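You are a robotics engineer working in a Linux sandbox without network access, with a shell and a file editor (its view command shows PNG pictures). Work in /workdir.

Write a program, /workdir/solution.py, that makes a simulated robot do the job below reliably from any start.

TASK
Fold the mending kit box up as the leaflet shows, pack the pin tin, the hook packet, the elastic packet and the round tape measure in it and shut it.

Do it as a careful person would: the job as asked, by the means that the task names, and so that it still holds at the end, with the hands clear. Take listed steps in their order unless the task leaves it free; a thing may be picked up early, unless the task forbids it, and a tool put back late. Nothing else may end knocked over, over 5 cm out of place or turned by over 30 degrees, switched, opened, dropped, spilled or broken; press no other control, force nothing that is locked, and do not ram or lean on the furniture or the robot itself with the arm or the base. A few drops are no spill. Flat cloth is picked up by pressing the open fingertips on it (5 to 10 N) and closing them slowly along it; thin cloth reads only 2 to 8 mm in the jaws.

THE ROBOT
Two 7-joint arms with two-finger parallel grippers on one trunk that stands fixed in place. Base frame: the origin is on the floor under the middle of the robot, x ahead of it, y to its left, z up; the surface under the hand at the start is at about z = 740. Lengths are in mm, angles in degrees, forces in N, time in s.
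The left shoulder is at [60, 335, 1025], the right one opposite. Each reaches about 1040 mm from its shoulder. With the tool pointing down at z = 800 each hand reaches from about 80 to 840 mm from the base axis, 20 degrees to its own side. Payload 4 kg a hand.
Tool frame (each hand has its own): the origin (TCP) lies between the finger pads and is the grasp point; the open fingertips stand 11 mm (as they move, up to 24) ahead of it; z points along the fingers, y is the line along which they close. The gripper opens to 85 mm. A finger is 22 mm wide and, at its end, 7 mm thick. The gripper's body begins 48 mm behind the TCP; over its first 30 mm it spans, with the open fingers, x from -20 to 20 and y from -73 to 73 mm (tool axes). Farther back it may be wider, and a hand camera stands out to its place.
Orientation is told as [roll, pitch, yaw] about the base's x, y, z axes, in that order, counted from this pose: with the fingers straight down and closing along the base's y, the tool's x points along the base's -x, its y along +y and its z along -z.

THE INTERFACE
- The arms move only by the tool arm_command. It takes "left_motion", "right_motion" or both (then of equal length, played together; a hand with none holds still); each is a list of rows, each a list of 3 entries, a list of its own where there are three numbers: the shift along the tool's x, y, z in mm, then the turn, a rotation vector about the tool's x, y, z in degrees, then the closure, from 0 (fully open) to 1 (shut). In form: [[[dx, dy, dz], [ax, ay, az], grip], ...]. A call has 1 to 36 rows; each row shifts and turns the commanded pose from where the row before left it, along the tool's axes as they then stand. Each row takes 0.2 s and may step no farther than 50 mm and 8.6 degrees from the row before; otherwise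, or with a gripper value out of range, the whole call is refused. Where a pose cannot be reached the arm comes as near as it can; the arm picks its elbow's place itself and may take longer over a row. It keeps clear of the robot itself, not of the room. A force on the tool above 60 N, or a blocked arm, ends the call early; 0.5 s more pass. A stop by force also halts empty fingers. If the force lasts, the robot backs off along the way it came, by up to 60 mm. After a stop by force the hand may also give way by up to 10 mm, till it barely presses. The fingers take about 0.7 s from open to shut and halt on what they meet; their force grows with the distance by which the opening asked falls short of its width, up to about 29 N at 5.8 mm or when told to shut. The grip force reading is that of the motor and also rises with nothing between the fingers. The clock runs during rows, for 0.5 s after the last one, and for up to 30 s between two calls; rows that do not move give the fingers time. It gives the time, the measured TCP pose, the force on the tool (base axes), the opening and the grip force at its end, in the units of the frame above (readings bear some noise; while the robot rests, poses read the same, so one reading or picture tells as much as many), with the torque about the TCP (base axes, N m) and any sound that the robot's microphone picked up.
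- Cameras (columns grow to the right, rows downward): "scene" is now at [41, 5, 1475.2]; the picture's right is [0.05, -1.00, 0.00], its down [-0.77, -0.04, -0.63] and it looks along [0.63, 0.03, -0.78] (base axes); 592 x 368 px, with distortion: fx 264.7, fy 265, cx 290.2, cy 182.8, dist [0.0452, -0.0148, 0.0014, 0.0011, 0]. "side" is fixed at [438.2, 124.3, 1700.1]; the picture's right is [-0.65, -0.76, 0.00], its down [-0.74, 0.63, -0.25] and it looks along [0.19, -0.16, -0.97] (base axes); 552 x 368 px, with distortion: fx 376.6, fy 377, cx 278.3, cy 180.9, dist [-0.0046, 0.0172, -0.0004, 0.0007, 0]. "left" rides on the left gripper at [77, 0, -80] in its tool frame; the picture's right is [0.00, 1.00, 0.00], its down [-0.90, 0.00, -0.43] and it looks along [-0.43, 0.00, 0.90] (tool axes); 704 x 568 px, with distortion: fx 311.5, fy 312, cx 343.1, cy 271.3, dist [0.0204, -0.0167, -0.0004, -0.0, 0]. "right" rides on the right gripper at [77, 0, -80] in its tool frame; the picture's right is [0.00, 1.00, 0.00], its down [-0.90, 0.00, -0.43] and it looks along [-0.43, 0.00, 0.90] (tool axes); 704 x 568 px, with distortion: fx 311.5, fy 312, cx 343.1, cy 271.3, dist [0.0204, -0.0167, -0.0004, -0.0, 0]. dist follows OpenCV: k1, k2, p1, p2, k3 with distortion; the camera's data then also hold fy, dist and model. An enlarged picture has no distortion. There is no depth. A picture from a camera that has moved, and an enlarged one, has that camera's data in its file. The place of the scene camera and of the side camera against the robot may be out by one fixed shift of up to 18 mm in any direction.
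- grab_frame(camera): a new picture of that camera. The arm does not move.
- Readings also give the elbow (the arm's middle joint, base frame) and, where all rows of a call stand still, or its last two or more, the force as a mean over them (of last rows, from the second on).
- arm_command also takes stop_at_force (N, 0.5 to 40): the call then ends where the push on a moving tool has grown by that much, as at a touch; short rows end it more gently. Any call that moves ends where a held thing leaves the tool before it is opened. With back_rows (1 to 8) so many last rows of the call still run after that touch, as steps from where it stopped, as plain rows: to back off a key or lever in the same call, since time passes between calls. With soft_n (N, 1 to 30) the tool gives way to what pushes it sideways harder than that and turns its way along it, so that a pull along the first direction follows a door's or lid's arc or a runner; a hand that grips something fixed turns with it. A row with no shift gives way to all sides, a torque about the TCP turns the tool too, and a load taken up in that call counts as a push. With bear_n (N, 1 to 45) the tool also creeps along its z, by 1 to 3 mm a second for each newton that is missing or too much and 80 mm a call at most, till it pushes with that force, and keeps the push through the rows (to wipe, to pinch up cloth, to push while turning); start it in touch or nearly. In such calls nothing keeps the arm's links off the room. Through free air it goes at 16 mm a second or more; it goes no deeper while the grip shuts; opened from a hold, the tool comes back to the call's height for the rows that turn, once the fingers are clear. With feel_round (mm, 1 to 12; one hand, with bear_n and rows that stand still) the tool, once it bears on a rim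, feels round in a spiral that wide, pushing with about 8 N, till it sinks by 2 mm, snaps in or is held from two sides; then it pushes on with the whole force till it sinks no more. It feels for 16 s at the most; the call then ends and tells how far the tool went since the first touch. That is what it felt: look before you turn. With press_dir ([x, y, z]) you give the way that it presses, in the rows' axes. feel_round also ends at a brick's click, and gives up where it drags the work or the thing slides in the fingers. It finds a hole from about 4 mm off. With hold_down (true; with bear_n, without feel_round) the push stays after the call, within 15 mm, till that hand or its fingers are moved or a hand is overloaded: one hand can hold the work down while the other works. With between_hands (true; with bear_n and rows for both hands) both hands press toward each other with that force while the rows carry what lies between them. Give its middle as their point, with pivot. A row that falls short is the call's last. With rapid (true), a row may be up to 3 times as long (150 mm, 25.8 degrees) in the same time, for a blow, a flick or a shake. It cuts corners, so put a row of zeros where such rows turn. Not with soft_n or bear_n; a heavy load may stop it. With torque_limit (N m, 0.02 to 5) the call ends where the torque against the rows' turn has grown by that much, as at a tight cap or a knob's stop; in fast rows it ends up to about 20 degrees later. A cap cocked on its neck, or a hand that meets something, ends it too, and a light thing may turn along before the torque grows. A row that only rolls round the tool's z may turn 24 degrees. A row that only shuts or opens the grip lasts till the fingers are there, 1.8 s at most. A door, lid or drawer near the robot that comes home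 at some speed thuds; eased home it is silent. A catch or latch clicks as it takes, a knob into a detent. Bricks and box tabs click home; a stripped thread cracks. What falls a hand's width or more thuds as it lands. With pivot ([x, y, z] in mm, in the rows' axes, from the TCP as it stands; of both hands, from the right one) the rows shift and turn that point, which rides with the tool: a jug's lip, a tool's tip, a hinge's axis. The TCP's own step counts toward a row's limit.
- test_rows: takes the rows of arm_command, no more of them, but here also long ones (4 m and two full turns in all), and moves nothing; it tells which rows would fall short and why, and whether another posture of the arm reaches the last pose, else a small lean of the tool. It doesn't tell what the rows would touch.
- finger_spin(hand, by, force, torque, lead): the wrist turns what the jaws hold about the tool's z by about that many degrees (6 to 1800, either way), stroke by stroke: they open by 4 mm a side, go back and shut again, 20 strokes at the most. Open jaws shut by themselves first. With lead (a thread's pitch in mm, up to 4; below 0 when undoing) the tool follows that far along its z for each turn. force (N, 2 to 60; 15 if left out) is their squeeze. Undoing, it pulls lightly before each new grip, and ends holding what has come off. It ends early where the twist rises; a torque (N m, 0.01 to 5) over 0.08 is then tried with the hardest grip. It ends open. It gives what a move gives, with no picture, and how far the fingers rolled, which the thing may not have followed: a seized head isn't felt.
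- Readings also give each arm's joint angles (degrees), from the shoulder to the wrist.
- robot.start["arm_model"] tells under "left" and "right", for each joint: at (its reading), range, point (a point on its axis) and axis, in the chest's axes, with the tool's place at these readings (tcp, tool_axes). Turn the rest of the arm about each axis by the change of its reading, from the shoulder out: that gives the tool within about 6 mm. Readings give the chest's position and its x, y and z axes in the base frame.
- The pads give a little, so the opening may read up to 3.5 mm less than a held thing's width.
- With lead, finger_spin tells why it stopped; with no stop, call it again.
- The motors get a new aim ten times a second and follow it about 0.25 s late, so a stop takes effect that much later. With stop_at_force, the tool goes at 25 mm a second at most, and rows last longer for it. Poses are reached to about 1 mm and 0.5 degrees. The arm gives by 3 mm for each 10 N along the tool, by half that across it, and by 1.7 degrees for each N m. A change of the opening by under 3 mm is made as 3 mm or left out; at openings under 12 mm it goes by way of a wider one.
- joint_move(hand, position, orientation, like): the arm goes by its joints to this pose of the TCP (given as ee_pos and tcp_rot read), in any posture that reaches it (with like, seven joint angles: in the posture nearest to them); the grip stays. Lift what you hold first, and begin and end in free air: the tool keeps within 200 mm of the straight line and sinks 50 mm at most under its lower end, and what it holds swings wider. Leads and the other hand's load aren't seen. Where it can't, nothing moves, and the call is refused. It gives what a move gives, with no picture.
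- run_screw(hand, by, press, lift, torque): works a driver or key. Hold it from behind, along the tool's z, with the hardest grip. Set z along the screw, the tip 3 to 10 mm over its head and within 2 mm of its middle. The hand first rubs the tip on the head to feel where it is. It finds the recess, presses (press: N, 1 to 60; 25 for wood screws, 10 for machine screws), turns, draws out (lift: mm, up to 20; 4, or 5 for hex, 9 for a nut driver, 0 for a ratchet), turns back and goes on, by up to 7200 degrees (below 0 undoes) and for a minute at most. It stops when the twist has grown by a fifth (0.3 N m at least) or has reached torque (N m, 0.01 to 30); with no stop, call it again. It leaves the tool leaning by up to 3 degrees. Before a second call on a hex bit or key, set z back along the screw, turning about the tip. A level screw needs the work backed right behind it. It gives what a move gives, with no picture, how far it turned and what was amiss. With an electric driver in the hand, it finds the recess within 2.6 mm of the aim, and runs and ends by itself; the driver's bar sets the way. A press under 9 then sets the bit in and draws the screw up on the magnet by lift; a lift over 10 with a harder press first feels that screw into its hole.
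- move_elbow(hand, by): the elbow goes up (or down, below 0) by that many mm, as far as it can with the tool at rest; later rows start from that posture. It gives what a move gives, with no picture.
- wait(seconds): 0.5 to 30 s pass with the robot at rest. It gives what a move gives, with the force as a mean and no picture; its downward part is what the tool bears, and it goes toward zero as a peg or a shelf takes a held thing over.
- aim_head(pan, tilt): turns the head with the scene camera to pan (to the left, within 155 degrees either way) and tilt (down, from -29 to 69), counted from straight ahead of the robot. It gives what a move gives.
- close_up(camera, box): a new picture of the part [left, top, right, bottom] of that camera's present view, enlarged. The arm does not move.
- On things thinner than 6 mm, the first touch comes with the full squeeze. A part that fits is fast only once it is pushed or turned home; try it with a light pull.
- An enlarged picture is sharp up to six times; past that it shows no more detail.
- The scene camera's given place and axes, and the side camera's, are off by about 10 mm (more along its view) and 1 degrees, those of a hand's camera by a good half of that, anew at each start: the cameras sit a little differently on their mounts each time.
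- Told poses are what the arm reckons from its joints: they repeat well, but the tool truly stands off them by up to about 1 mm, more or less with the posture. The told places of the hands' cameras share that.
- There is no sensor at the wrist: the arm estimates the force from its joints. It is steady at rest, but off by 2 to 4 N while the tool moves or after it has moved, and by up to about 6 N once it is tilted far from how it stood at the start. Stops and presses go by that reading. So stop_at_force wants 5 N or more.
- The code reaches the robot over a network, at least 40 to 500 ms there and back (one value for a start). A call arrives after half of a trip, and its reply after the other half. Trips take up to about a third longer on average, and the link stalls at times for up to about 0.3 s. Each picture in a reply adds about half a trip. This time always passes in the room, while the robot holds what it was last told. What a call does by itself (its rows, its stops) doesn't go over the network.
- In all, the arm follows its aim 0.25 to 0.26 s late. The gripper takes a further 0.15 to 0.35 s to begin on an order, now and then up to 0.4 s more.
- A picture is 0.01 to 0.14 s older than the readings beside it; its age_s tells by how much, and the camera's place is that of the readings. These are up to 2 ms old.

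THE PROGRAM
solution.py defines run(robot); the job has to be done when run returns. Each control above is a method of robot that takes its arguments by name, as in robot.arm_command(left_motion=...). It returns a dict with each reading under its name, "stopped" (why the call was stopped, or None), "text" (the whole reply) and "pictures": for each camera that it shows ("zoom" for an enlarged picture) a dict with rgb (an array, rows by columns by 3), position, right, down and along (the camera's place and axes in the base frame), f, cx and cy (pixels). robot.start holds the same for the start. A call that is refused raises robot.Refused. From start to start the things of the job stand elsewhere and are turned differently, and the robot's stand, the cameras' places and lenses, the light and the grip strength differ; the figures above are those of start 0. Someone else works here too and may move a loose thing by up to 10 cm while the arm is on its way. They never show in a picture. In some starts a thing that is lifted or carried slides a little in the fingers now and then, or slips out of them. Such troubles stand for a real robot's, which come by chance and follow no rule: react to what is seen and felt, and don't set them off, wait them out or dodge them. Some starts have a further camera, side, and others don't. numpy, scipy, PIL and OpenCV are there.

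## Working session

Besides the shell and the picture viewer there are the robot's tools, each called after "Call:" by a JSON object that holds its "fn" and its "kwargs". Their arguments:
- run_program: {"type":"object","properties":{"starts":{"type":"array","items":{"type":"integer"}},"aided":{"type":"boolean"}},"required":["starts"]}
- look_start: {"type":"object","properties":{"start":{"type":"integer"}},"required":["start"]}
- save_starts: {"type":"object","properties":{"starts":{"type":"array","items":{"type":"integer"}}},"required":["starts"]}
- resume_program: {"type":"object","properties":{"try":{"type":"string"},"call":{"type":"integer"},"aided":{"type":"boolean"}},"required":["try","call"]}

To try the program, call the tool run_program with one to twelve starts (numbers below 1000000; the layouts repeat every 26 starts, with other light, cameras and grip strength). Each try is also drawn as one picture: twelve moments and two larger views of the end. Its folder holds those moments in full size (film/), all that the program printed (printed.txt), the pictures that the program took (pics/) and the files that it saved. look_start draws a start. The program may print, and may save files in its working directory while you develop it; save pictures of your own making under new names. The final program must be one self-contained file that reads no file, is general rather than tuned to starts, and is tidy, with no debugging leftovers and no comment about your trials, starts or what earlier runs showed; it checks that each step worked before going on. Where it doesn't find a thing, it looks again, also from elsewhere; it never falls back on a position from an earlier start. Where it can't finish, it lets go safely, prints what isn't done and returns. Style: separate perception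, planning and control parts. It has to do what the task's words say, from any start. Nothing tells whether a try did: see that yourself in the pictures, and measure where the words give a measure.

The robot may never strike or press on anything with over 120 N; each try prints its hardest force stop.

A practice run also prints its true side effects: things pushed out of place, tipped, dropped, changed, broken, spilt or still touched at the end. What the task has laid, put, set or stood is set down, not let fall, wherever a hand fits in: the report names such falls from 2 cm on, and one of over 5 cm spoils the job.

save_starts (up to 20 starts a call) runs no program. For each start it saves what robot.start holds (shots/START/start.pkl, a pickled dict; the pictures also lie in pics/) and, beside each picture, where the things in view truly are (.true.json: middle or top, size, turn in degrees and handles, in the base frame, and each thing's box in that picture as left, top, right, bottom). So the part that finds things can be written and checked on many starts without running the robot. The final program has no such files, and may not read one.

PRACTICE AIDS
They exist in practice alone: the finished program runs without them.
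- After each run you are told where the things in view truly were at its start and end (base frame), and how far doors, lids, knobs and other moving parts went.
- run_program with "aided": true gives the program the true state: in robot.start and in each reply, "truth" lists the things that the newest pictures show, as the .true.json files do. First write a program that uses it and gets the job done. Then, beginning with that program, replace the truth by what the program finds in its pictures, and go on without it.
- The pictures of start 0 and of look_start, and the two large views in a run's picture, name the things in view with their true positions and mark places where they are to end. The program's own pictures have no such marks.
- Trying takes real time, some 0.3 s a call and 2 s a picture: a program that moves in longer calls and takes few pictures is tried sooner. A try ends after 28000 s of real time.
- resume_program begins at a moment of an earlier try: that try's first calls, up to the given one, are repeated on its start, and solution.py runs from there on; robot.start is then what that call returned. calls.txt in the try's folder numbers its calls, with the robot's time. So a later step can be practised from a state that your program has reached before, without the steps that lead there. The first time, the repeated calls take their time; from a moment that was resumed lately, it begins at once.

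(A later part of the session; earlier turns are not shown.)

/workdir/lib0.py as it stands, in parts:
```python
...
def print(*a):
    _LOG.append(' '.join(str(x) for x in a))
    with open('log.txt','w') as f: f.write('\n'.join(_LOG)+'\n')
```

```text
truly, at the start (base frame, mm): mending kit box middle [557.0, -84.0, 741.0], turned 17.0 degrees; pin tin middle [753.0, -336.0, 749.0], turned -104.0 degrees; mending kit box inside top [557.0, -83.0, 743.0], turned 17.0 degrees; hook packet middle [573.0, -544.0, 749.0], turned 170.0 degrees; elastic packet middle [752.0, 316.0, 749.0], turned 69.0 degrees; round tape measure middle [683.0, 177.0, 749.0], turned 30.0 degrees; mending kit box lid flap middle [472.0, 192.0, 741.0], turned to 0.0 degrees (shut 90.0, open 0.0); mending kit box lid middle [499.0, 104.0, 741.0], turned to 0.0 degrees (shut 90.0, open 0.0); mending kit box left front ear middle [481.0, -215.0, 741.0], turned to -0.0 degrees (shut 90.0, open 0.0); mending kit box right lid wing middle [595.0, 137.0, 741.0], turned to 0.0 degrees (shut 90.0, open 0.0); mending kit box wall top middle [595.0, -208.0, 741.0], turned to -0.0 degrees (shut 90.0, open 0.0); mending kit box inner wall middle [603.0, -234.0, 741.0], turned to 0.0 degrees (shut 90.0, open 0.0); mending kit box front wall middle [587.0, -181.0, 741.0], turned to -0.0 degrees (shut 90.0, open 0.0); mending kit box left lid wing middle [402.0, 78.0, 741.0], turned to 0.0 degrees (shut 90.0, open 0.0); mending kit box left side middle [451.0, -117.0, 741.0], turned to 0.0 degrees (shut 90.0, open 0.0); mending kit box back wall middle [527.0, 13.0, 741.0], turned to -0.0 degrees (shut 90.0, open 0.0)
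truly, at the end (base frame, mm): mending kit box middle [544.0, -54.0, 741.0], turned 1.0 degrees; pin tin middle [507.0, -16.0, 752.0], turned -92.0 degrees; mending kit box inside top [543.0, -52.0, 743.0], turned 1.0 degrees; hook packet middle [506.0, -79.0, 752.0], turned -179.0 degrees; elastic packet middle [580.0, -77.0, 752.0], turned -179.0 degrees; round tape measure middle [575.0, -16.0, 752.0], turned 16.0 degrees; mending kit box left front ear middle [487.0, -128.0, 766.0], turned to 89.6 degrees (shut 90.0, open 0.0); mending kit box wall top middle [545.0, -127.0, 790.0], turned to 92.6 degrees (shut 90.0, open 0.0); mending kit box front wall middle [545.0, -131.0, 766.0], turned to 89.4 degrees (shut 90.0, open 0.0); mending kit box inner wall middle [545.0, -124.0, 766.0], turned to 86.5 degrees (shut 90.0, open 0.0)
truly, parts that move: mending kit box lid flap turns from 90 (shut) to 0 (open) degrees: 0 at the start, 0 to 102.9 on the way, 84.6 at the end; mending kit box lid turns from 90 (shut) to 0 (open) degrees: 0 at the start, -0.4 to 95 on the way, 95 at the end; mending kit box left front ear turns from 90 (shut) to 0 (open) degrees: -0 at the start, -77.5 to 153.4 on the way, 89.6 at the end; mending kit box right lid wing turns from 90 (shut) to 0 (open) degrees: 0 at the start, 0 to 159.9 on the way, 92.3 at the end; mending kit box wall top turns from 90 (shut) to 0 (open) degrees: -0 at the start, -0.5 to 98.4 on the way, 92.6 at the end; mending kit box inner wall turns from 90 (shut) to 0 (open) degrees: 0 at the start, 0 to 109.5 on the way, 86.5 at the end; mending kit box front wall turns from 90 (shut) to 0 (open) degrees: -0 at the start, -0 to 90.5 on the way, 89.4 at the end; mending kit box left lid wing turns from 90 (shut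) to 0 (open) degrees: 0 at the start, 0 to 158.5 on the way, 91.7 at the end
The box is folded, packed and shut.

start 24: the program ran to its end; ended at 847 s after 392 calls; force stops 0; side effects: none; picture: runs/042_start24/film.png
truly, at the start (base frame, mm): mending kit box middle [568.0, 116.0, 741.0], turned -16.0 degrees; pin tin middle [623.0, -209.0, 749.0], turned 2.0 degrees; mending kit box inside top [568.0, 117.0, 743.0], turned -16.0 degrees; hook packet middle [721.0, -260.0, 749.0], turned 30.0 degrees; elastic packet middle [446.0, 337.0, 749.0], turned -147.0 degrees; round tape measure middle [635.0, 542.0, 749.0], turned 94.0 degrees; mending kit box inner wall middle [524.0, -35.0, 741.0], turned to 0.0 degrees (shut 90.0, open 0.0); mending kit box wall top middle [532.0, -8.0, 741.0], turned to -0.0 degrees (shut 90.0, open 0.0); mending kit box front wall middle [540.0, 19.0, 741.0], turned to -0.0 degrees (shut 90.0, open 0.0); mending kit box left lid wing middle [527.0, 336.0, 741.0], turned to 0.0 degrees (shut 90.0, open 0.0); mending kit box left back ear middle [490.0, 244.0, 741.0], turned to 0.0 degrees (shut 90.0, open 0.0); mending kit box right front ear middle [646.0, -14.0, 741.0], turned to -0.0 degrees (shut 90.0, open 0.0); mending kit box left front ear middle [433.0, 49.0, 741.0], turned to -0.0 degrees (shut 90.0, open 0.0); mending kit box left side middle [461.0, 147.0, 741.0], turned to 0.0 degrees (shut 90.0, open 0.0); mending kit box lid middle [623.0, 305.0, 741.0], turned to 0.0 degrees (shut 90.0, open 0.0); mending kit box back wall middle [596.0, 213.0, 741.0], turned to -0.0 degrees (shut 90.0, open 0.0)
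truly, at the end (base frame, mm): mending kit box middle [545.0, -47.0, 741.0], turned -1.0 degrees; pin tin middle [510.0, -7.0, 752.0], turned 16.0 degrees; mending kit box inside top [545.0, -46.0, 743.0], turned -1.0 degrees; hook packet middle [508.0, -70.0, 752.0], turned 0.0 degrees; elastic packet middle [579.0, -71.0, 752.0], turned 0.0 degrees; round tape measure middle [576.0, -10.0, 752.0], turned 79.0 degrees; mending kit box left front ear middle [487.0, -120.0, 766.0], turned to 89.6 degrees (shut 90.0, open 0.0); mending kit box wall top middle [545.0, -121.0, 790.0], turned to 92.9 degrees (shut 90.0, open 0.0); mending kit box front wall middle [544.0, -124.0, 766.0], turned to 89.4 degrees (shut 90.0, open 0.0)
truly, parts that move: mending kit box inner wall turns from 90 (shut) to 0 (open) degrees: 0 at the start, 0 to 109.3 on the way, 86.3 at the end; mending kit box wall top turns from 90 (shut) to 0 (open) degrees: -0 at the start, -0.6 to 98.2 on the way, 92.9 at the end; mending kit box front wall turns from 90 (shut) to 0 (open) degrees: -0 at the start, -0 to 90.6 on the way, 89.4 at the end; mending kit box left lid wing turns from 90 (shut) to 0 (open) degrees: 0 at the start, 0 to 156.8 on the way, 91 at the end; mending kit box left back ear turns from 90 (shut) to 0 (open) degrees: 0 at the start, -78 to 150.5 on the way, 89.4 at the end; mending kit box right front ear turns from 90 (shut) to 0 (open) degrees: -0 at the start, -77.3 to 153 on the way, 89.6 at the end; mending kit box left front ear turns from 90 (shut) to 0 (open) degrees: -0 at the start, -78 to 154.3 on the way, 89.6 at the end; mending kit box left side turns from 90 (shut) to 0 (open) degrees: 0 at the start, 0 to 160.9 on the way, 90 at the end
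The box is folded, packed and shut.

start 25: the program ran to its end; ended at 881 s after 395 calls; force stops 0; side effects: none; picture: runs/042_start25/film.png
truly, at the start (base frame, mm): mending kit box middle [619.0, 93.0, 741.0], turned 5.0 degrees; pin tin middle [558.0, -177.0, 749.0], turned -72.0 degrees; mending kit box inside top [619.0, 95.0, 743.0], turned 5.0 degrees; hook packet middle [812.0, -205.0, 749.0], turned -60.0 degrees; elastic packet middle [662.0, 520.0, 749.0], turned -94.0 degrees; round tape measure middle [791.0, 410.0, 749.0], turned -44.0 degrees; mending kit box lid middle [603.0, 290.0, 741.0], turned to 0.0 degrees (shut 90.0, open 0.0); mending kit box left lid wing middle [502.0, 284.0, 741.0], turned to 0.0 degrees (shut 90.0, open 0.0); mending kit box lid flap middle [595.0, 381.0, 741.0], turned to 0.0 degrees (shut 90.0, open 0.0); mending kit box back wall middle [611.0, 194.0, 741.0], turned to -0.0 degrees (shut 90.0, open 0.0); mending kit box left back ear middle [500.0, 184.0, 741.0], turned to 0.0 degrees (shut 90.0, open 0.0); mending kit box left front ear middle [517.0, -18.0, 741.0], turned to -0.0 degrees (shut 90.0, open 0.0); mending kit box right lid wing middle [703.0, 301.0, 741.0], turned to 0.0 degrees (shut 90.0, open 0.0); mending kit box inner wall middle [632.0, -63.0, 741.0], turned to -0.0 degrees (shut 90.0, open 0.0); mending kit box wall top middle [630.0, -35.0, 741.0], turned to -0.0 degrees (shut 90.0, open 0.0); mending kit box front wall middle [628.0, -8.0, 741.0], turned to -0.0 degrees (shut 90.0, open 0.0)
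truly, at the end (base frame, mm): mending kit box middle [569.0, -44.0, 741.0], turned 0.0 degrees; pin tin middle [534.0, -5.0, 752.0], turned -58.0 degrees; mending kit box inside top [569.0, -42.0, 743.0], turned 0.0 degrees; hook packet middle [531.0, -67.0, 752.0], turned 180.0 degrees; elastic packet middle [603.0, -68.0, 752.0], turned 0.0 degrees; round tape measure middle [601.0, -5.0, 752.0], turned -59.0 degrees; mending kit box left front ear middle [511.0, -117.0, 766.0], turned to 89.6 degrees (shut 90.0, open 0.0); mending kit box wall top middle [569.0, -118.0, 790.0], turned to 92.5 degrees (shut 90.0, open 0.0)
truly, parts that move: mending kit box lid turns from 90 (shut) to 0 (open) degrees: 0 at the start, -0.4 to 95 on the way, 95 at the end; mending kit box left lid wing turns from 90 (shut) to 0 (open) degrees: 0 at the start, 0 to 157.6 on the way, 91.5 at the end; mending kit box lid flap turns from 90 (shut) to 0 (open) degrees: 0 at the start, 0 to 105.2 on the way, 84.6 at the end; mending kit box back wall turns from 90 (shut) to 0 (open) degrees: -0 at the start, -0.8 to 90.5 on the way, 87.6 at the end; mending kit box left back ear turns from 90 (shut) to 0 (open) degrees: 0 at the start, -77.5 to 151 on the way, 89.4 at the end; mending kit box left front ear turns from 90 (shut) to 0 (open) degrees: -0 at the start, -77.5 to 154.6 on the way, 89.6 at the end; mending kit box right lid wing turns from 90 (shut) to 0 (open) degrees: 0 at the start, 0 to 158.4 on the way, 91.7 at the end; mending kit box inner wall turns from 90 (shut) to 0 (open) degrees: -0 at the start, -0 to 109.4 on the way, 86.7 at the end
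The box is folded, packed and shut.

start 1003: the program ran to its end; ended at 903 s after 394 calls; force stops 0; side effects: none; picture: runs/042_start1003/film.png
truly, at the start (base frame, mm): mending kit box middle [627.0, -116.0, 741.0], turned 9.0 degrees; pin tin middle [834.0, -135.0, 749.0], turned -23.0 degrees; mending kit box inside top [626.0, -114.0, 743.0], turned 9.0 degrees; hook packet middle [616.0, -407.0, 749.0], turned 77.0 degrees; elastic packet middle [601.0, 437.0, 749.0], turned -30.0 degrees; round tape measure middle [631.0, 306.0, 749.0], turned -162.0 degrees; mending kit box left front ear middle [534.0, -235.0, 741.0], turned to -0.0 degrees (shut 90.0, open 0.0); mending kit box left side middle [517.0, -134.0, 741.0], turned to 0.0 degrees (shut 90.0, open 0.0); mending kit box front wall middle [643.0, -216.0, 741.0], turned to -0.0 degrees (shut 90.0, open 0.0); mending kit box wall top middle [648.0, -243.0, 741.0], turned to -0.0 degrees (shut 90.0, open 0.0); mending kit box inner wall middle [652.0, -270.0, 741.0], turned to 0.0 degrees (shut 90.0, open 0.0); mending kit box left back ear middle [501.0, -34.0, 741.0], turned to 0.0 degrees (shut 90.0, open 0.0); mending kit box lid flap middle [580.0, 169.0, 741.0], turned to 0.0 degrees (shut 90.0, open 0.0); mending kit box back wall middle [610.0, -16.0, 741.0], turned to -0.0 degrees (shut 90.0, open 0.0); mending kit box left lid wing middle [495.0, 66.0, 741.0], turned to 0.0 degrees (shut 90.0, open 0.0); mending kit box lid middle [595.0, 79.0, 741.0], turned to 0.0 degrees (shut 90.0, open 0.0)
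truly, at the end (base frame, mm): mending kit box middle [552.0, -58.0, 741.0], turned -1.0 degrees; pin tin middle [516.0, -20.0, 752.0], turned -9.0 degrees; mending kit box inside top [552.0, -57.0, 743.0], turned -1.0 degrees; hook packet middle [512.0, -83.0, 752.0], turned -1.0 degrees; elastic packet middle [589.0, -84.0, 752.0], turned -1.0 degrees; round tape measure middle [582.0, -23.0, 752.0], turned -177.0 degrees; mending kit box left front ear middle [493.0, -131.0, 766.0], turned to 89.6 degrees (shut 90.0, open 0.0); mending kit box wall top middle [551.0, -132.0, 790.0], turned to 92.9 degrees (shut 90.0, open 0.0); mending kit box front wall middle [551.0, -135.0, 766.0], turned to 89.4 degrees (shut 90.0, open 0.0); mending kit box inner wall middle [551.0, -128.0, 766.0], turned to 86.3 degrees (shut 90.0, open 0.0)
truly, parts that move: mending kit box left front ear turns from 90 (shut) to 0 (open) degrees: -0 at the start, -76.2 to 154.7 on the way, 89.6 at the end; mending kit box left side turns from 90 (shut) to 0 (open) degrees: 0 at the start, 0 to 160.3 on the way, 89.7 at the end; mending kit box front wall turns from 90 (shut) to 0 (open) degrees: -0 at the start, -0 to 90.5 on the way, 89.4 at the end; mending kit box wall top turns from 90 (shut) to 0 (open) degrees: -0 at the start, -0.1 to 98.5 on the way, 92.9 at the end; mending kit box inner wall turns from 90 (shut) to 0 (open) degrees: 0 at the start, 0 to 109.3 on the way, 86.3 at the end; mending kit box left back ear turns from 90 (shut) to 0 (open) degrees: 0 at the start, -76.1 to 151.2 on the way, 89.4 at the end; mending kit box lid flap turns from 90 (shut) to 0 (open) degrees: 0 at the start, 0 to 103.9 on the way, 84.6 at the end; mending kit box back wall turns from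 90 (shut) to 0 (open) degrees: -0 at the start, -1 to 90.5 on the way, 87.6 at the end
The box is folded, packed and shut.

start 2005: the program ran to its end; ended at 925 s after 421 calls; force stops 0; side effects: none; picture: runs/042_start2005/film.png
truly, at the start (base frame, mm): mending kit box middle [538.0, -55.0, 741.0], turned -16.0 degrees; pin tin middle [467.0, -328.0, 749.0], turned -101.0 degrees; mending kit box inside top [539.0, -53.0, 743.0], turned -16.0 degrees; hook packet middle [446.0, -484.0, 749.0], turned -32.0 degrees; elastic packet middle [411.0, 231.0, 749.0], turned 18.0 degrees; round tape measure middle [447.0, 329.0, 749.0], turned 24.0 degrees; mending kit box left lid wing middle [498.0, 166.0, 741.0], turned to 0.0 degrees (shut 90.0, open 0.0); mending kit box lid middle [593.0, 135.0, 741.0], turned to 0.0 degrees (shut 90.0, open 0.0); mending kit box inner wall middle [494.0, -205.0, 741.0], turned to 0.0 degrees (shut 90.0, open 0.0); mending kit box left back ear middle [460.0, 73.0, 741.0], turned to 0.0 degrees (shut 90.0, open 0.0); mending kit box wall top middle [502.0, -179.0, 741.0], turned to -0.0 degrees (shut 90.0, open 0.0); mending kit box lid flap middle [619.0, 223.0, 741.0], turned to 0.0 degrees (shut 90.0, open 0.0); mending kit box front wall middle [510.0, -152.0, 741.0], turned to -0.0 degrees (shut 90.0, open 0.0); mending kit box back wall middle [567.0, 43.0, 741.0], turned to -0.0 degrees (shut 90.0, open 0.0); mending kit box right front ear middle [616.0, -184.0, 741.0], turned to -0.0 degrees (shut 90.0, open 0.0); mending kit box left front ear middle [403.0, -122.0, 741.0], turned to -0.0 degrees (shut 90.0, open 0.0)
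truly, at the end (base frame, mm): mending kit box middle [538.0, -50.0, 741.0], turned -3.0 degrees; pin tin middle [505.0, -11.0, 752.0], turned -88.0 degrees; mending kit box inside top [538.0, -48.0, 743.0], turned -3.0 degrees; hook packet middle [499.0, -73.0, 752.0], turned 177.0 degrees; elastic packet middle [574.0, -76.0, 752.0], turned 177.0 degrees; round tape measure middle [572.0, -15.0, 752.0], turned 6.0 degrees; mending kit box wall top middle [534.0, -124.0, 790.0], turned to 92.5 degrees (shut 90.0, open 0.0); mending kit box left front ear middle [477.0, -120.0, 766.0], turned to 89.6 degrees (shut 90.0, open 0.0); mending kit box front wall middle [534.0, -127.0, 766.0], turned to 89.4 degrees (shut 90.0, open 0.0); mending kit box inner wall middle [534.0, -120.0, 766.0], turned to 86.6 degrees (shut 90.0, open 0.0)
truly, parts that move: mending kit box left lid wing turns from 90 (shut) to 0 (open) degrees: 0 at the start, 0 to 160.8 on the way, 93.2 at the end; mending kit box lid turns from 90 (shut) to 0 (open) degrees: 0 at the start, -0.5 to 95 on the way, 95 at the end; mending kit box inner wall turns from 90 (shut) to 0 (open) degrees: 0 at the start, 0 to 108.9 on the way, 86.6 at the end; mending kit box left back ear turns from 90 (shut) to 0 (open) degrees: 0 at the start, -77.1 to 150.9 on the way, 89.4 at the end; mending kit box wall top turns from 90 (shut) to 0 (open) degrees: -0 at the start, -1 to 98.4 on the way, 92.5 at the end; mending kit box lid flap turns from 90 (shut) to 0 (open) degrees: 0 at the start, 0 to 104.3 on the way, 84.6 at the end; mending kit box front wall turns from 90 (shut) to 0 (open) degrees: -0 at the start, -0 to 90.5 on the way, 89.4 at the end; mending kit box back wall turns from 90 (shut) to 0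 (open) degrees: -0 at the start, -0.9 to 90.5 on the way, 87.6 at the end
The box is folded, packed and shut.

start 3011: the program ran to its end; ended at 843 s after 400 calls; force stops 0; side effects: none; picture: runs/042_start3011/film.png
truly, at the start (base frame, mm): mending kit box middle [487.0, -22.0, 741.0], turned -11.0 degrees; pin tin middle [521.0, -355.0, 749.0], turned -170.0 degrees; mending kit box inside top [488.0, -20.0, 743.0], turned -11.0 degrees; hook packet middle [772.0, -278.0, 749.0], turned 100.0 degrees; elastic packet middle [467.0, 393.0, 749.0], turned -171.0 degrees; round tape measure middle [725.0, 382.0, 749.0], turned 117.0 degrees; mending kit box lid flap middle [543.0, 261.0, 741.0], turned to 0.0 degrees (shut 90.0, open 0.0); mending kit box left lid wing middle [427.0, 194.0, 741.0], turned to 0.0 degrees (shut 90.0, open 0.0); mending kit box lid middle [525.0, 172.0, 741.0], turned to 0.0 degrees (shut 90.0, open 0.0); mending kit box right lid wing middle [625.0, 155.0, 741.0], turned to 0.0 degrees (shut 90.0, open 0.0); mending kit box back wall middle [507.0, 77.0, 741.0], turned to -0.0 degrees (shut 90.0, open 0.0); mending kit box left back ear middle [398.0, 98.0, 741.0], turned to 0.0 degrees (shut 90.0, open 0.0); mending kit box inner wall middle [457.0, -176.0, 741.0], turned to 0.0 degrees (shut 90.0, open 0.0); mending kit box wall top middle [463.0, -149.0, 741.0], turned to -0.0 degrees (shut 90.0, open 0.0); mending kit box front wall middle [468.0, -121.0, 741.0], turned to -0.0 degrees (shut 90.0, open 0.0); mending kit box left front ear middle [359.0, -101.0, 741.0], turned to -0.0 degrees (shut 90.0, open 0.0)
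truly, at the end (base frame, mm): mending kit box middle [501.0, -47.0, 741.0], turned -1.0 degrees; pin tin middle [467.0, -10.0, 752.0], turned -155.0 degrees; mending kit box inside top [502.0, -46.0, 743.0], turned -1.0 degrees; hook packet middle [463.0, -71.0, 752.0], turned 0.0 degrees; elastic packet middle [536.0, -71.0, 752.0], turned 180.0 degrees; round tape measure middle [534.0, -9.0, 752.0], turned 102.0 degrees; mending kit box wall top middle [501.0, -121.0, 790.0], turned to 92.6 degrees (shut 90.0, open 0.0); mending kit box left front ear middle [443.0, -120.0, 766.0], turned to 89.6 degrees (shut 90.0, open 0.0); mending kit box front wall middle [501.0, -124.0, 766.0], turned to 89.4 degrees (shut 90.0, open 0.0); mending kit box inner wall middle [501.0, -117.0, 766.0], turned to 86.5 degrees (shut 90.0, open 0.0); mending kit box lid flap middle [501.0, -113.0, 764.0], turned to 84.6 degrees (shut 90.0, open 0.0)
truly, parts that move: mending kit box lid flap turns from 90 (shut) to 0 (open) degrees: 0 at the start, 0 to 106.9 on the way, 84.6 at the end; mending kit box left lid wing turns from 90 (shut) to 0 (open) degrees: 0 at the start, 0 to 156.7 on the way, 91.1 at the end; mending kit box lid turns from 90 (shut) to 0 (open) degrees: 0 at the start, -0.5 to 95 on the way, 95 at the end; mending kit box right lid wing turns from 90 (shut) to 0 (open) degrees: 0 at the start, 0 to 159.6 on the way, 93 at the end; mending kit box back wall turns from 90 (shut) to 0 (open) degrees: -0 at the start, -0.6 to 90.5 on the way, 87.6 at the end; mending kit box left back ear turns from 90 (shut) to 0 (open) degrees: 0 at the start, -76.5 to 150.8 on the way, 89.4 at the end; mending kit box inner wall turns from 90 (shut) to 0 (open) degrees: 0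 at the start, 0 to 109.1 on the way, 86.5 at the end; mending kit box wall top turns from 90 (shut) to 0 (open) degrees: -0 at the start, -0.8 to 98.3 on the way, 92.6 at the end
The box is folded, packed and shut.

start 4012: the program ran to its end; ended at 795 s after 400 calls; force stops 0; side effects: none; picture: runs/042_start4012/film.png
truly, at the start (base frame, mm): mending kit box middle [623.0, -4.0, 741.0], turned 154.0 degrees; pin tin middle [685.0, -283.0, 749.0], turned -125.0 degrees; mending kit box inside top [622.0, -5.0, 743.0], turned 154.0 degrees; hook packet middle [574.0, -396.0, 749.0], turned -52.0 degrees; elastic packet middle [690.0, 319.0, 749.0], turned 54.0 degrees; round tape measure middle [763.0, 433.0, 749.0], turned 93.0 degrees; mending kit box lid flap middle [497.0, -263.0, 741.0], turned to 0.0 degrees (shut 90.0, open 0.0); mending kit box lid middle [537.0, -181.0, 741.0], turned to 0.0 degrees (shut 90.0, open 0.0); mending kit box right lid wing middle [445.0, -140.0, 741.0], turned to 0.0 degrees (shut 90.0, open 0.0); mending kit box left lid wing middle [626.0, -228.0, 741.0], turned to 0.0 degrees (shut 90.0, open 0.0); mending kit box back wall middle [579.0, -95.0, 741.0], turned to -0.0 degrees (shut 90.0, open 0.0); mending kit box right back ear middle [479.0, -46.0, 741.0], turned to 0.0 degrees (shut 90.0, open 0.0); mending kit box left back ear middle [679.0, -143.0, 741.0], turned to 0.0 degrees (shut 90.0, open 0.0); mending kit box right front ear middle [568.0, 137.0, 741.0], turned to -0.0 degrees (shut 90.0, open 0.0); mending kit box right side middle [523.0, 45.0, 741.0], turned to 0.0 degrees (shut 90.0, open 0.0); mending kit box left side middle [723.0, -53.0, 741.0], turned to 0.0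 degrees (shut 90.0, open 0.0)
truly, at the end (base frame, mm): mending kit box middle [551.0, 50.0, 741.0], turned 178.0 degrees; pin tin middle [515.0, 13.0, 752.0], turned -113.0 degrees; mending kit box inside top [551.0, 48.0, 743.0], turned 178.0 degrees; elastic packet middle [587.0, 72.0, 752.0], turned 178.0 degrees; round tape measure middle [581.0, 13.0, 752.0], turned 76.0 degrees; mending kit box right front ear middle [497.0, 126.0, 766.0], turned to 89.6 degrees (shut 90.0, open 0.0); mending kit box wall top middle [554.0, 123.0, 790.0], turned to 92.7 degrees (shut 90.0, open 0.0); mending kit box front wall middle [554.0, 127.0, 766.0], turned to 89.4 degrees (shut 90.0, open 0.0)
truly, parts that move: mending kit box lid flap turns from 90 (shut) to 0 (open) degrees: 0 at the start, 0 to 103.1 on the way, 84.6 at the end; mending kit box lid turns from 90 (shut) to 0 (open) degrees: 0 at the start, -0.5 to 95 on the way, 95 at the end; mending kit box right lid wing turns from 90 (shut) to 0 (open) degrees: 0 at the start, 0 to 156.6 on the way, 90.5 at the end; mending kit box left lid wing turns from 90 (shut) to 0 (open) degrees: 0 at the start, 0 to 158.2 on the way, 91.1 at the end; mending kit box back wall turns from 90 (shut) to 0 (open) degrees: -0 at the start, -1.1 to 90.5 on the way, 87.6 at the end; mending kit box right back ear turns from 90 (shut) to 0 (open) degrees: 0 at the start, -77.4 to 150.9 on the way, 89.4 at the end; mending kit box left back ear turns from 90 (shut) to 0 (open) degrees: 0 at the start, -77 to 149.2 on the way, 89.4 at the end; mending kit box right front ear turns from 90 (shut) to 0 (open) degrees: -0 at the start, -77.4 to 153.7 on the way, 89.6 at the end
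The box is folded, packed and shut.

start 5000: the program ran to its end; ended at 880 s after 409 calls; force stops 0; side effects: none; picture: runs/042_start5000/film.png
truly, at the start (base frame, mm): mending kit box middle [623.0, -4.0, 741.0], turned 154.0 degrees; pin tin middle [685.0, -283.0, 749.0], turned -125.0 degrees; mending kit box inside top [622.0, -5.0, 743.0], turned 154.0 degrees; hook packet middle [574.0, -396.0, 749.0], turned -52.0 degrees; elastic packet middle [690.0, 319.0, 749.0], turned 54.0 degrees; round tape measure middle [763.0, 433.0, 749.0], turned 93.0 degrees; mending kit box right lid wing middle [445.0, -140.0, 741.0], turned to 0.0 degrees (shut 90.0, open 0.0); mending kit box right back ear middle [479.0, -46.0, 741.0], turned to 0.0 degrees (shut 90.0, open 0.0); mending kit box lid middle [537.0, -181.0, 741.0], turned to 0.0 degrees (shut 90.0, open 0.0); mending kit box lid flap middle [497.0, -263.0, 741.0], turned to 0.0 degrees (shut 90.0, open 0.0); mending kit box back wall middle [579.0, -95.0, 741.0], turned to -0.0 degrees (shut 90.0, open 0.0); mending kit box right side middle [523.0, 45.0, 741.0], turned to 0.0 degrees (shut 90.0, open 0.0); mending kit box left lid wing middle [626.0, -228.0, 741.0], turned to 0.0 degrees (shut 90.0, open 0.0); mending kit box left back ear middle [679.0, -143.0, 741.0], turned to 0.0 degrees (shut 90.0, open 0.0); mending kit box left side middle [723.0, -53.0, 741.0], turned to 0.0 degrees (shut 90.0, open 0.0); mending kit box right front ear middle [568.0, 137.0, 741.0], turned to -0.0 degrees (shut 90.0, open 0.0)
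truly, at the end (base frame, mm): mending kit box middle [547.0, 54.0, 741.0], turned 180.0 degrees; pin tin middle [512.0, 14.0, 752.0], turned -111.0 degrees; mending kit box inside top [547.0, 52.0, 743.0], turned 180.0 degrees; hook packet middle [510.0, 79.0, 752.0], turned 180.0 degrees; elastic packet middle [584.0, 78.0, 752.0], turned 179.0 degrees; round tape measure middle [579.0, 18.0, 752.0], turned 77.0 degrees; mending kit box right front ear middle [491.0, 128.0, 766.0], turned to 89.6 degrees (shut 90.0, open 0.0); mending kit box wall top middle [548.0, 127.0, 790.0], turned to 92.5 degrees (shut 90.0, open 0.0); mending kit box front wall middle [548.0, 131.0, 766.0], turned to 89.4 degrees (shut 90.0, open 0.0); mending kit box inner wall middle [548.0, 123.0, 766.0], turned to 86.6 degrees (shut 90.0, open 0.0)
truly, parts that move: mending kit box right lid wing turns from 90 (shut) to 0 (open) degrees: 0 at the start, 0 to 157.9 on the way, 91.7 at the end; mending kit box right back ear turns from 90 (shut) to 0 (open) degrees: 0 at the start, -77.2 to 151 on the way, 89.5 at the end; mending kit box lid turns from 90 (shut) to 0 (open) degrees: 0 at the start, -0.5 to 95 on the way, 95 at the end; mending kit box lid flap turns from 90 (shut) to 0 (open) degrees: 0 at the start, 0 to 105.7 on the way, 84.6 at the end; mending kit box back wall turns from 90 (shut) to 0 (open) degrees: -0 at the start, -0.7 to 90.5 on the way, 87.6 at the end; mending kit box right side turns from 90 (shut) to 0 (open) degrees: 0 at the start, 0 to 160.6 on the way, 90.8 at the end; mending kit box left lid wing turns from 90 (shut) to 0 (open) degrees: 0 at the start, 0 to 160.5 on the way, 92.9 at the end; mending kit box left back ear turns from 90 (shut) to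 0 (open) degrees: 0 at the start, -77.1 to 150.1 on the way, 89.4 at the end
The box is folded, packed and shut.

start 6004: the program ran to its end; ended at 804 s after 385 calls; force stops 0; side effects: none; picture: runs/042_start6004/film.png
truly, at the start (base frame, mm): mending kit box middle [568.0, 116.0, 741.0], turned -16.0 degrees; pin tin middle [623.0, -209.0, 749.0], turned 2.0 degrees; mending kit box inside top [568.0, 117.0, 743.0], turned -16.0 degrees; hook packet middle [721.0, -260.0, 749.0], turned 30.0 degrees; elastic packet middle [446.0, 337.0, 749.0], turned -147.0 degrees; round tape measure middle [635.0, 542.0, 749.0], turned 94.0 degrees; mending kit box left lid wing middle [527.0, 336.0, 741.0], turned to 0.0 degrees (shut 90.0, open 0.0); mending kit box lid flap middle [649.0, 393.0, 741.0], turned to 0.0 degrees (shut 90.0, open 0.0); mending kit box lid middle [623.0, 305.0, 741.0], turned to 0.0 degrees (shut 90.0, open 0.0); mending kit box left back ear middle [490.0, 244.0, 741.0], turned to 0.0 degrees (shut 90.0, open 0.0); mending kit box back wall middle [596.0, 213.0, 741.0], turned to -0.0 degrees (shut 90.0, open 0.0); mending kit box left front ear middle [433.0, 49.0, 741.0], turned to -0.0 degrees (shut 90.0, open 0.0); mending kit box right lid wing middle [721.0, 280.0, 741.0], turned to 0.0 degrees (shut 90.0, open 0.0); mending kit box inner wall middle [524.0, -35.0, 741.0], turned to 0.0 degrees (shut 90.0, open 0.0); mending kit box wall top middle [532.0, -8.0, 741.0], turned to -0.0 degrees (shut 90.0, open 0.0); mending kit box front wall middle [540.0, 19.0, 741.0], turned to -0.0 degrees (shut 90.0, open 0.0)
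truly, at the end (base frame, mm): mending kit box middle [499.0, -47.0, 741.0], turned 0.0 degrees; pin tin middle [464.0, -8.0, 752.0], turned 17.0 degrees; mending kit box inside top [499.0, -45.0, 743.0], turned 0.0 degrees; hook packet middle [462.0, -71.0, 752.0], turned -1.0 degrees; elastic packet middle [534.0, -72.0, 752.0], turned 0.0 degrees; round tape measure middle [530.0, -9.0, 752.0], turned 79.0 degrees; mending kit box wall top middle [498.0, -121.0, 790.0], turned to 92.8 degrees (shut 90.0, open 0.0); mending kit box left front ear middle [441.0, -120.0, 766.0], turned to 89.6 degrees (shut 90.0, open 0.0); mending kit box front wall middle [498.0, -124.0, 766.0], turned to 89.4 degrees (shut 90.0, open 0.0); mending kit box inner wall middle [498.0, -117.0, 766.0], turned to 86.3 degrees (shut 90.0, open 0.0); mending kit box lid flap middle [498.0, -112.0, 764.0], turned to 84.6 degrees (shut 90.0, open 0.0)
truly, parts that move: mending kit box left lid wing turns from 90 (shut) to 0 (open) degrees: 0 at the start, 0 to 158.6 on the way, 91.2 at the end; mending kit box lid flap turns from 90 (shut) to 0 (open) degrees: 0 at the start, 0 to 105.6 on the way, 84.6 at the end; mending kit box lid turns from 90 (shut) to 0 (open) degrees: 0 at the start, -0.5 to 95 on the way, 95 at the end; mending kit box left back ear turns from 90 (shut) to 0 (open) degrees: 0 at the start, -77.8 to 150.4 on the way, 89.4 at the end; mending kit box back wall turns from 90 (shut) to 0 (open) degrees: -0 at the start, -0.6 to 90.5 on the way, 87.6 at the end; mending kit box left front ear turns from 90 (shut) to 0 (open) degrees: -0 at the start, -77.9 to 153.9 on the way, 89.6 at the end; mending kit box right lid wing turns from 90 (shut) to 0 (open) degrees: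 0 at the start, 0 to 160.8 on the way, 92.7 at the end; mending kit box inner wall turns from 90 (shut) to 0 (open) degrees: 0 at the start, 0 to 109.7 on the way, 86.3 at the end
The box is folded, packed and shut.
```

View /workdir/runs/042_start22/film.png

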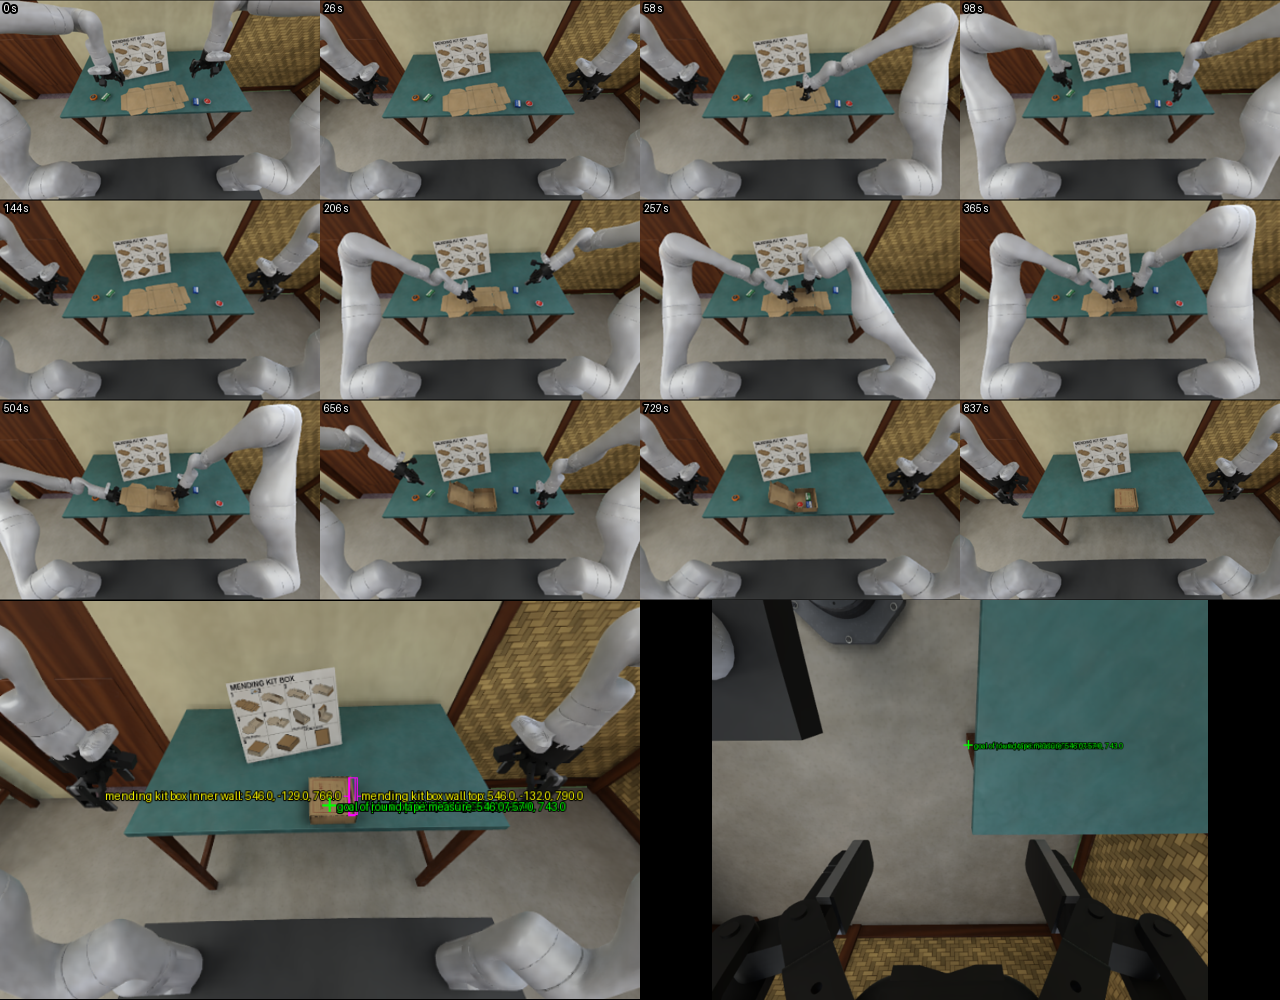

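```bash
cd /workdir && ls runs/042_start22 runs/042_start22/film; ls runs/042_start22/pics | tail -12; ls runs/042_start4012/pics | tail -12; for d in runs/042_*; do echo $d $(wc -l < $d/printed.txt) $(grep -c -i -E "left the tool" $d/calls.txt); done; head -5 runs/042_start22/calls.txt | cut -c1-250
```

```text
runs/042_start22:
calls.txt
film
film.png
pics
printed.txt
solution.py

runs/042_start22/film:
00_0s.png
01_26s.png
02_58s.png
03_98s.png
04_144s.png
05_206s.png
06_257s.png
07_365s.png
08_504s.png
09_656s.png
10_729s.png
11_837s.png
424_zoom.json
424_zoom.png
425_zoom.json
425_zoom.png
426_zoom.json
426_zoom.png
427_zoom.json
427_zoom.png
447_zoom.json
447_zoom.png
453_zoom.json
453_zoom.png
423_zoom.json
423_zoom.png
424_zoom.json
424_zoom.png
425_zoom.json
425_zoom.png
426_zoom.json
426_zoom.png
445_zoom.json
445_zoom.png
451_zoom.json
451_zoom.png
runs/042_start1003 1 0
runs/042_start20 1 0
runs/042_start2005 1 0
runs/042_start21 1 0
runs/042_start22 1 0
runs/042_start23 1 0
runs/042_start24 1 0
runs/042_start25 1 0
runs/042_start3011 1 0
runs/042_start4012 1 0
runs/042_start5000 1 0
runs/042_start6004 1 0
1 2.9 s joint_move
2 5.8 s joint_move
3 6.9 s aim_head
4 7.1 s grab_frame
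5 7.7 s close_up
```

```bash
cd /workdir && cat tmp/mont.py; A=""; B=""; for s in 20 21 22 23 24 25 1003 2005 3011 4012 5000 6004; do f=($(ls runs/042_start$s/pics/*zoom.png | sort -V | tail -3)); A="$A ${f[0]}"; B="$B ${f[2]}"; done; python3 tmp/mont.py tmp/m_packed.png 4 400 $A; python3 tmp/mont.py tmp/m_shut.png 4 400 $B
```

```text
import sys
from PIL import Image, ImageDraw
# usage: mont.py out cols width files...
out,cols,w=sys.argv[1],int(sys.argv[2]),int(sys.argv[3]); fs=sys.argv[4:]
ims=[Image.open(f).convert('RGB') for f in fs]
ims=[i.resize((w,int(i.height*w/i.width)),Image.LANCZOS) for i in ims]
h=max(i.height for i in ims); rows=(len(ims)+cols-1)//cols
W=Image.new('RGB',(w*cols,h*rows))
for k,(i,f) in enumerate(zip(ims,fs)):
    ImageDraw.Draw(i).text((3,3),f.split('/')[-1][:-4],fill=(255,255,0)); W.paste(i,((k%cols)*w,(k//cols)*h))
W.save(out)
```

View /workdir/tmp/m_packed.png

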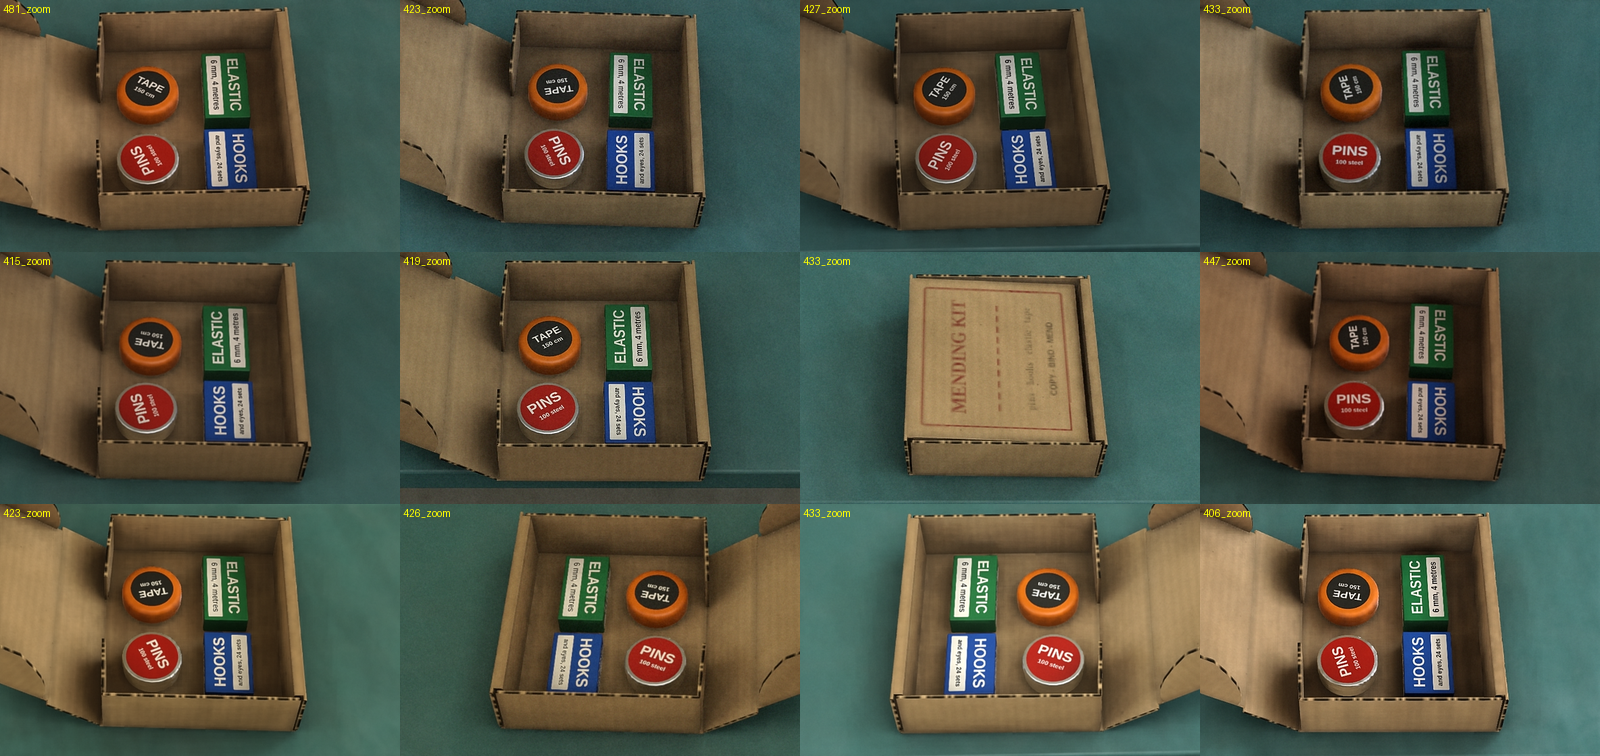

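View /workdir/tmp/m_shut.png

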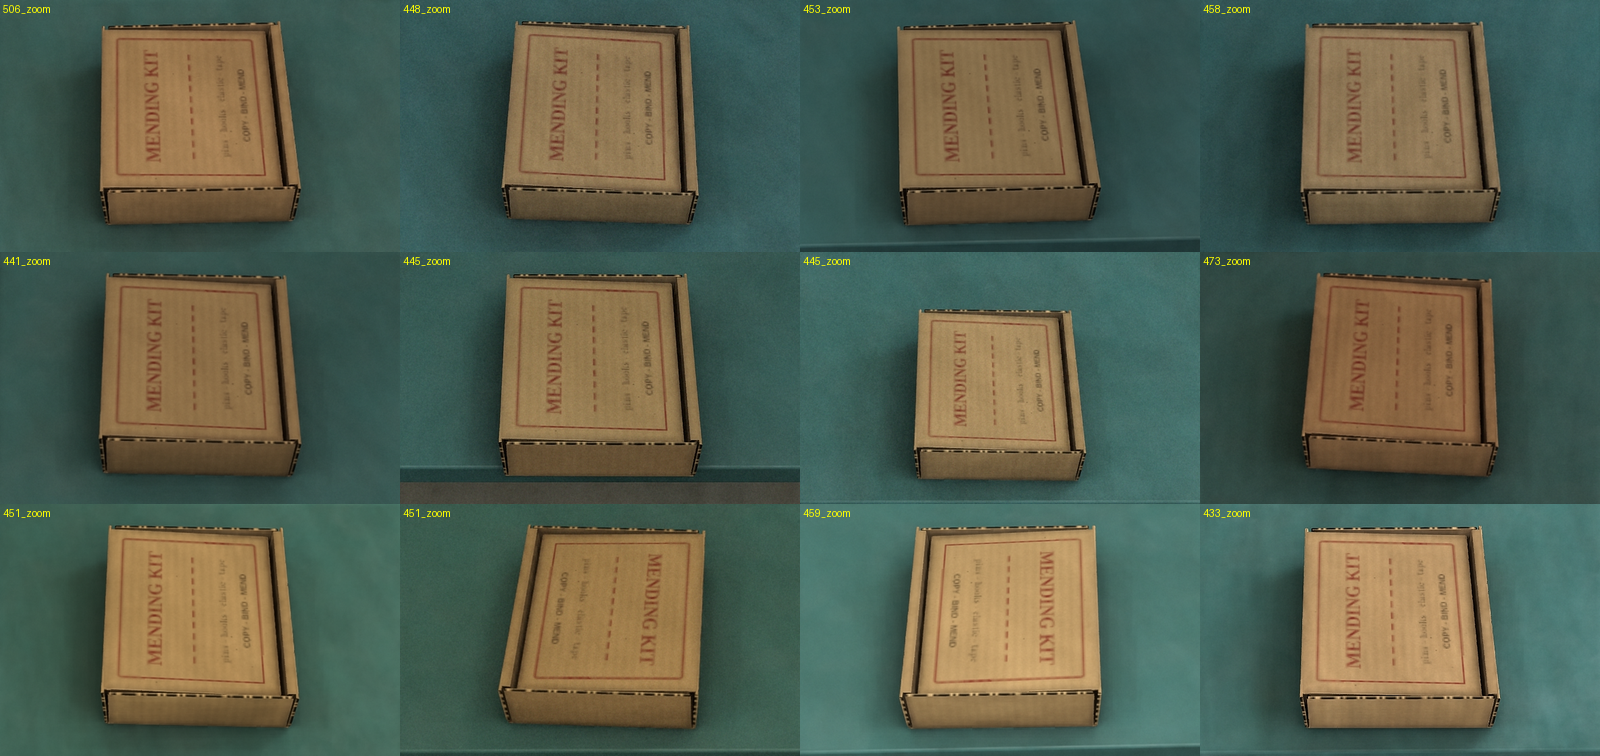

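```bash
cd /workdir && for s in 20 21 22 23 24 25 1003 2005 3011 4012 5000 6004; do echo -n "$s: "; awk '{k=$4; c=(k=="arm_command")?".":(k=="grab_frame")?"G":(k=="close_up")?"Z":(k=="wait")?"w":"o"; printf "%s",c} END{print ""}' runs/042_start$s/calls.txt | python3 -c "
import sys,re
s=sys.stdin.read().strip()
print(re.sub(r'\.+',lambda m:str(len(m[0])),s))"; done; grep -h -i -E "lid" runs/041_start1/printed.txt | tail -8 | cut -c1-400
```

```text
20: oooGZ8oGZZ1G1G1G1G2G1G1G1G1ZZZ3G6ZZZ3G8ZZZZ6Z6Z11w2Z13w2Z5w4Z4w4Z2Z6Z9Z4w3Z19Z2Z6Z4w4Z5w4Z2Z7w5Z6Z11w2Z11w2Z9w2Z6ZZZ3G8ZZZZ3G8ZZZZ3G7ZZZZZZ3G8ZZZZZZ3G8ZZZZ3G7ZZZZZZ3G1G8ZZZZZZ3G8ZZZZZZ17Z2w2Z1
21: oooGZ7oGZZ1G1G1G1G2G1G1G1G1ZZZ3G10G10G8ZZZZ6Z6Z6Z12w2Z13w2Z5w4Z4w4Z2Z6Z10Z5w3Z19Z2Z5Z4w4Z4w4Z2Z7w5Z5Z10w2Z11w2Z9w2Z6ZZZ3G8ZZZZ3G8ZZZZ3G9ZZZZ3G8ZZZZZZ17Z2w2Z1
22: oooGZ8oGZZ1G1G1G1G2G1G1G1G1ZZZ3G10G10G1G1G8ZZZZ6Z6Z5Z12w2Z13w2Z6w4Z4w4Z2Z7Z11Z4w3Z17Z2Z6Z4w4Z5w4Z2Z7w5Z6Z10w2Z11w2Z9w2Z6ZZZ3G8ZZZZ3G8ZZZZ3G9ZZZZ3G8ZZZZZZ17Z2w2Z1
23: oooGZ8oGZZ1G1G1G1G2G1G1G1G1ZZZ3G10G10G8ZZZZ6Z6Z5Z12w2Z13w2Z6w4Z4w4Z2Z6Z9Z4w3Z17Z2Z5Z4w4Z4w4Z2Z7w5Z6Z10w2Z11w2Z10w2Z6ZZZ3G5ZZZZZZ3G8ZZZZ3G8ZZZZ3G8ZZZZ3G8ZZZZZZ17Z2w2Z1
24: oooGZ7oGZZ1G1G1G1G2G1G1G1G1ZZZ3G10G10G8ZZZZ6Z6Z6Z12w2Z13w2Z5w4Z4w4Z2Z5Z9Z4w3Z18Z2Z5Z4w4Z4w4Z2Z7w5Z6Z10w2Z10w2Z9w2Z6ZZZ3G8ZZZZ3G8ZZZZ3G9ZZZZ3G8ZZZZZZ17Z2w2Z1
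25: oooGZ7oGZZ1G1G1G1G2G1G1G1G1ZZZ3G10G10G8ZZZZ6Z6Z6Z12w2Z12w2Z5w4Z4w4Z2Z6Z10Z4w3Z17Z2Z5Z4w4Z5w4Z2Z7w5Z6Z10w2Z11w2Z10w2Z6ZZZ3G8ZZZZ3G8ZZZZ3G9ZZZZ3G8ZZZZZZ17Z2w2Z1
1003: oooGZ8oGZZ1G1G1G1G2G1G1G1G1ZZZ3G10G10G8ZZZZ6Z5Z12w2Z13w2Z4w4Z4w4Z2Z6Z9Z4w3Z19Z2Z5Z4w4Z4w4Z2Z7w5Z6Z11w2Z11w2Z9w2Z6ZZZ3G8ZZZZ3G8ZZZZ3G9ZZZZ3G8ZZZZZZ17Z2w2Z2w2Z1
2005: oooGZ7oGZZ1G1G1G1G2G1G1G1G1ZZZ3G10G10G8ZZZZ6Z6Z6Z6Z6Z6Z6Z10w2Z12w2Z5w4Z4w4Z2Z6Z9Z4w3Z18Z2Z5Z4w4Z4w4Z2Z7w5Z6Z11w2Z11w2Z10w2Z6ZZZ3G8ZZZZ3G8ZZZZ3G9ZZZZ3G8ZZZZZZ17Z2w2Z1
3011: oooGZ7oGZZ1G1G1G1G2G1G1G1G1ZZZ3G10G10G8ZZZZ6Z6Z5Z12w2Z14w2Z5w4Z4w4Z2Z6Z10Z4w3Z19Z2Z5Z4w4Z5w4Z2Z7w5Z6Z10w2Z12w2Z9w2Z6ZZZ3G8ZZZZ3G8ZZZZ3G9ZZZZ3G8ZZZZZZ17Z4w2Z1
4012: oooGZ7oGZZ1G1G1G1G2G1G1G1G1ZZZ3G10G10G8ZZZZ6Z6Z6Z6Z12w2Z11w2Z5w4Z4w4Z2Z6Z10Z4w3Z18Z2Z5Z4w4Z4w4Z2Z7w5Z6Z11w2Z10w2Z9w2Z6ZZZ3G8ZZZZ3G9ZZZZ3G8ZZZZ3G8ZZZZZZ17Z2w2Z1
5000: oooGZ7oGZZ1G1G1G1G2G1G1G1G1ZZZ3G10G10G8ZZZZ6Z6Z6Z6Z7Z12w2Z12w2Z5w4Z4w4Z2Z6Z9Z4w3Z17Z2Z5Z4w4Z4w4Z2Z7w5Z6Z10w2Z12w2Z10w2Z6ZZZ3G8ZZZZ3G9ZZZZ3G8ZZZZ3G8ZZZZZZ17Z2w2Z1
6004: oooGZ7oGZZ1G1G1G1G2G1G1G1G1ZZZ3G10G8ZZZZ6Z6Z6Z11w2Z12w2Z5w4Z5w4Z2Z5Z9Z4w3Z18Z2Z5Z4w4Z6w4Z2Z7w5Z6Z10w2Z11w2Z10w2Z6ZZZ3G8ZZZZ3G8ZZZZ3G9ZZZZ3G8ZZZZZZ17Z3w2Z1
```

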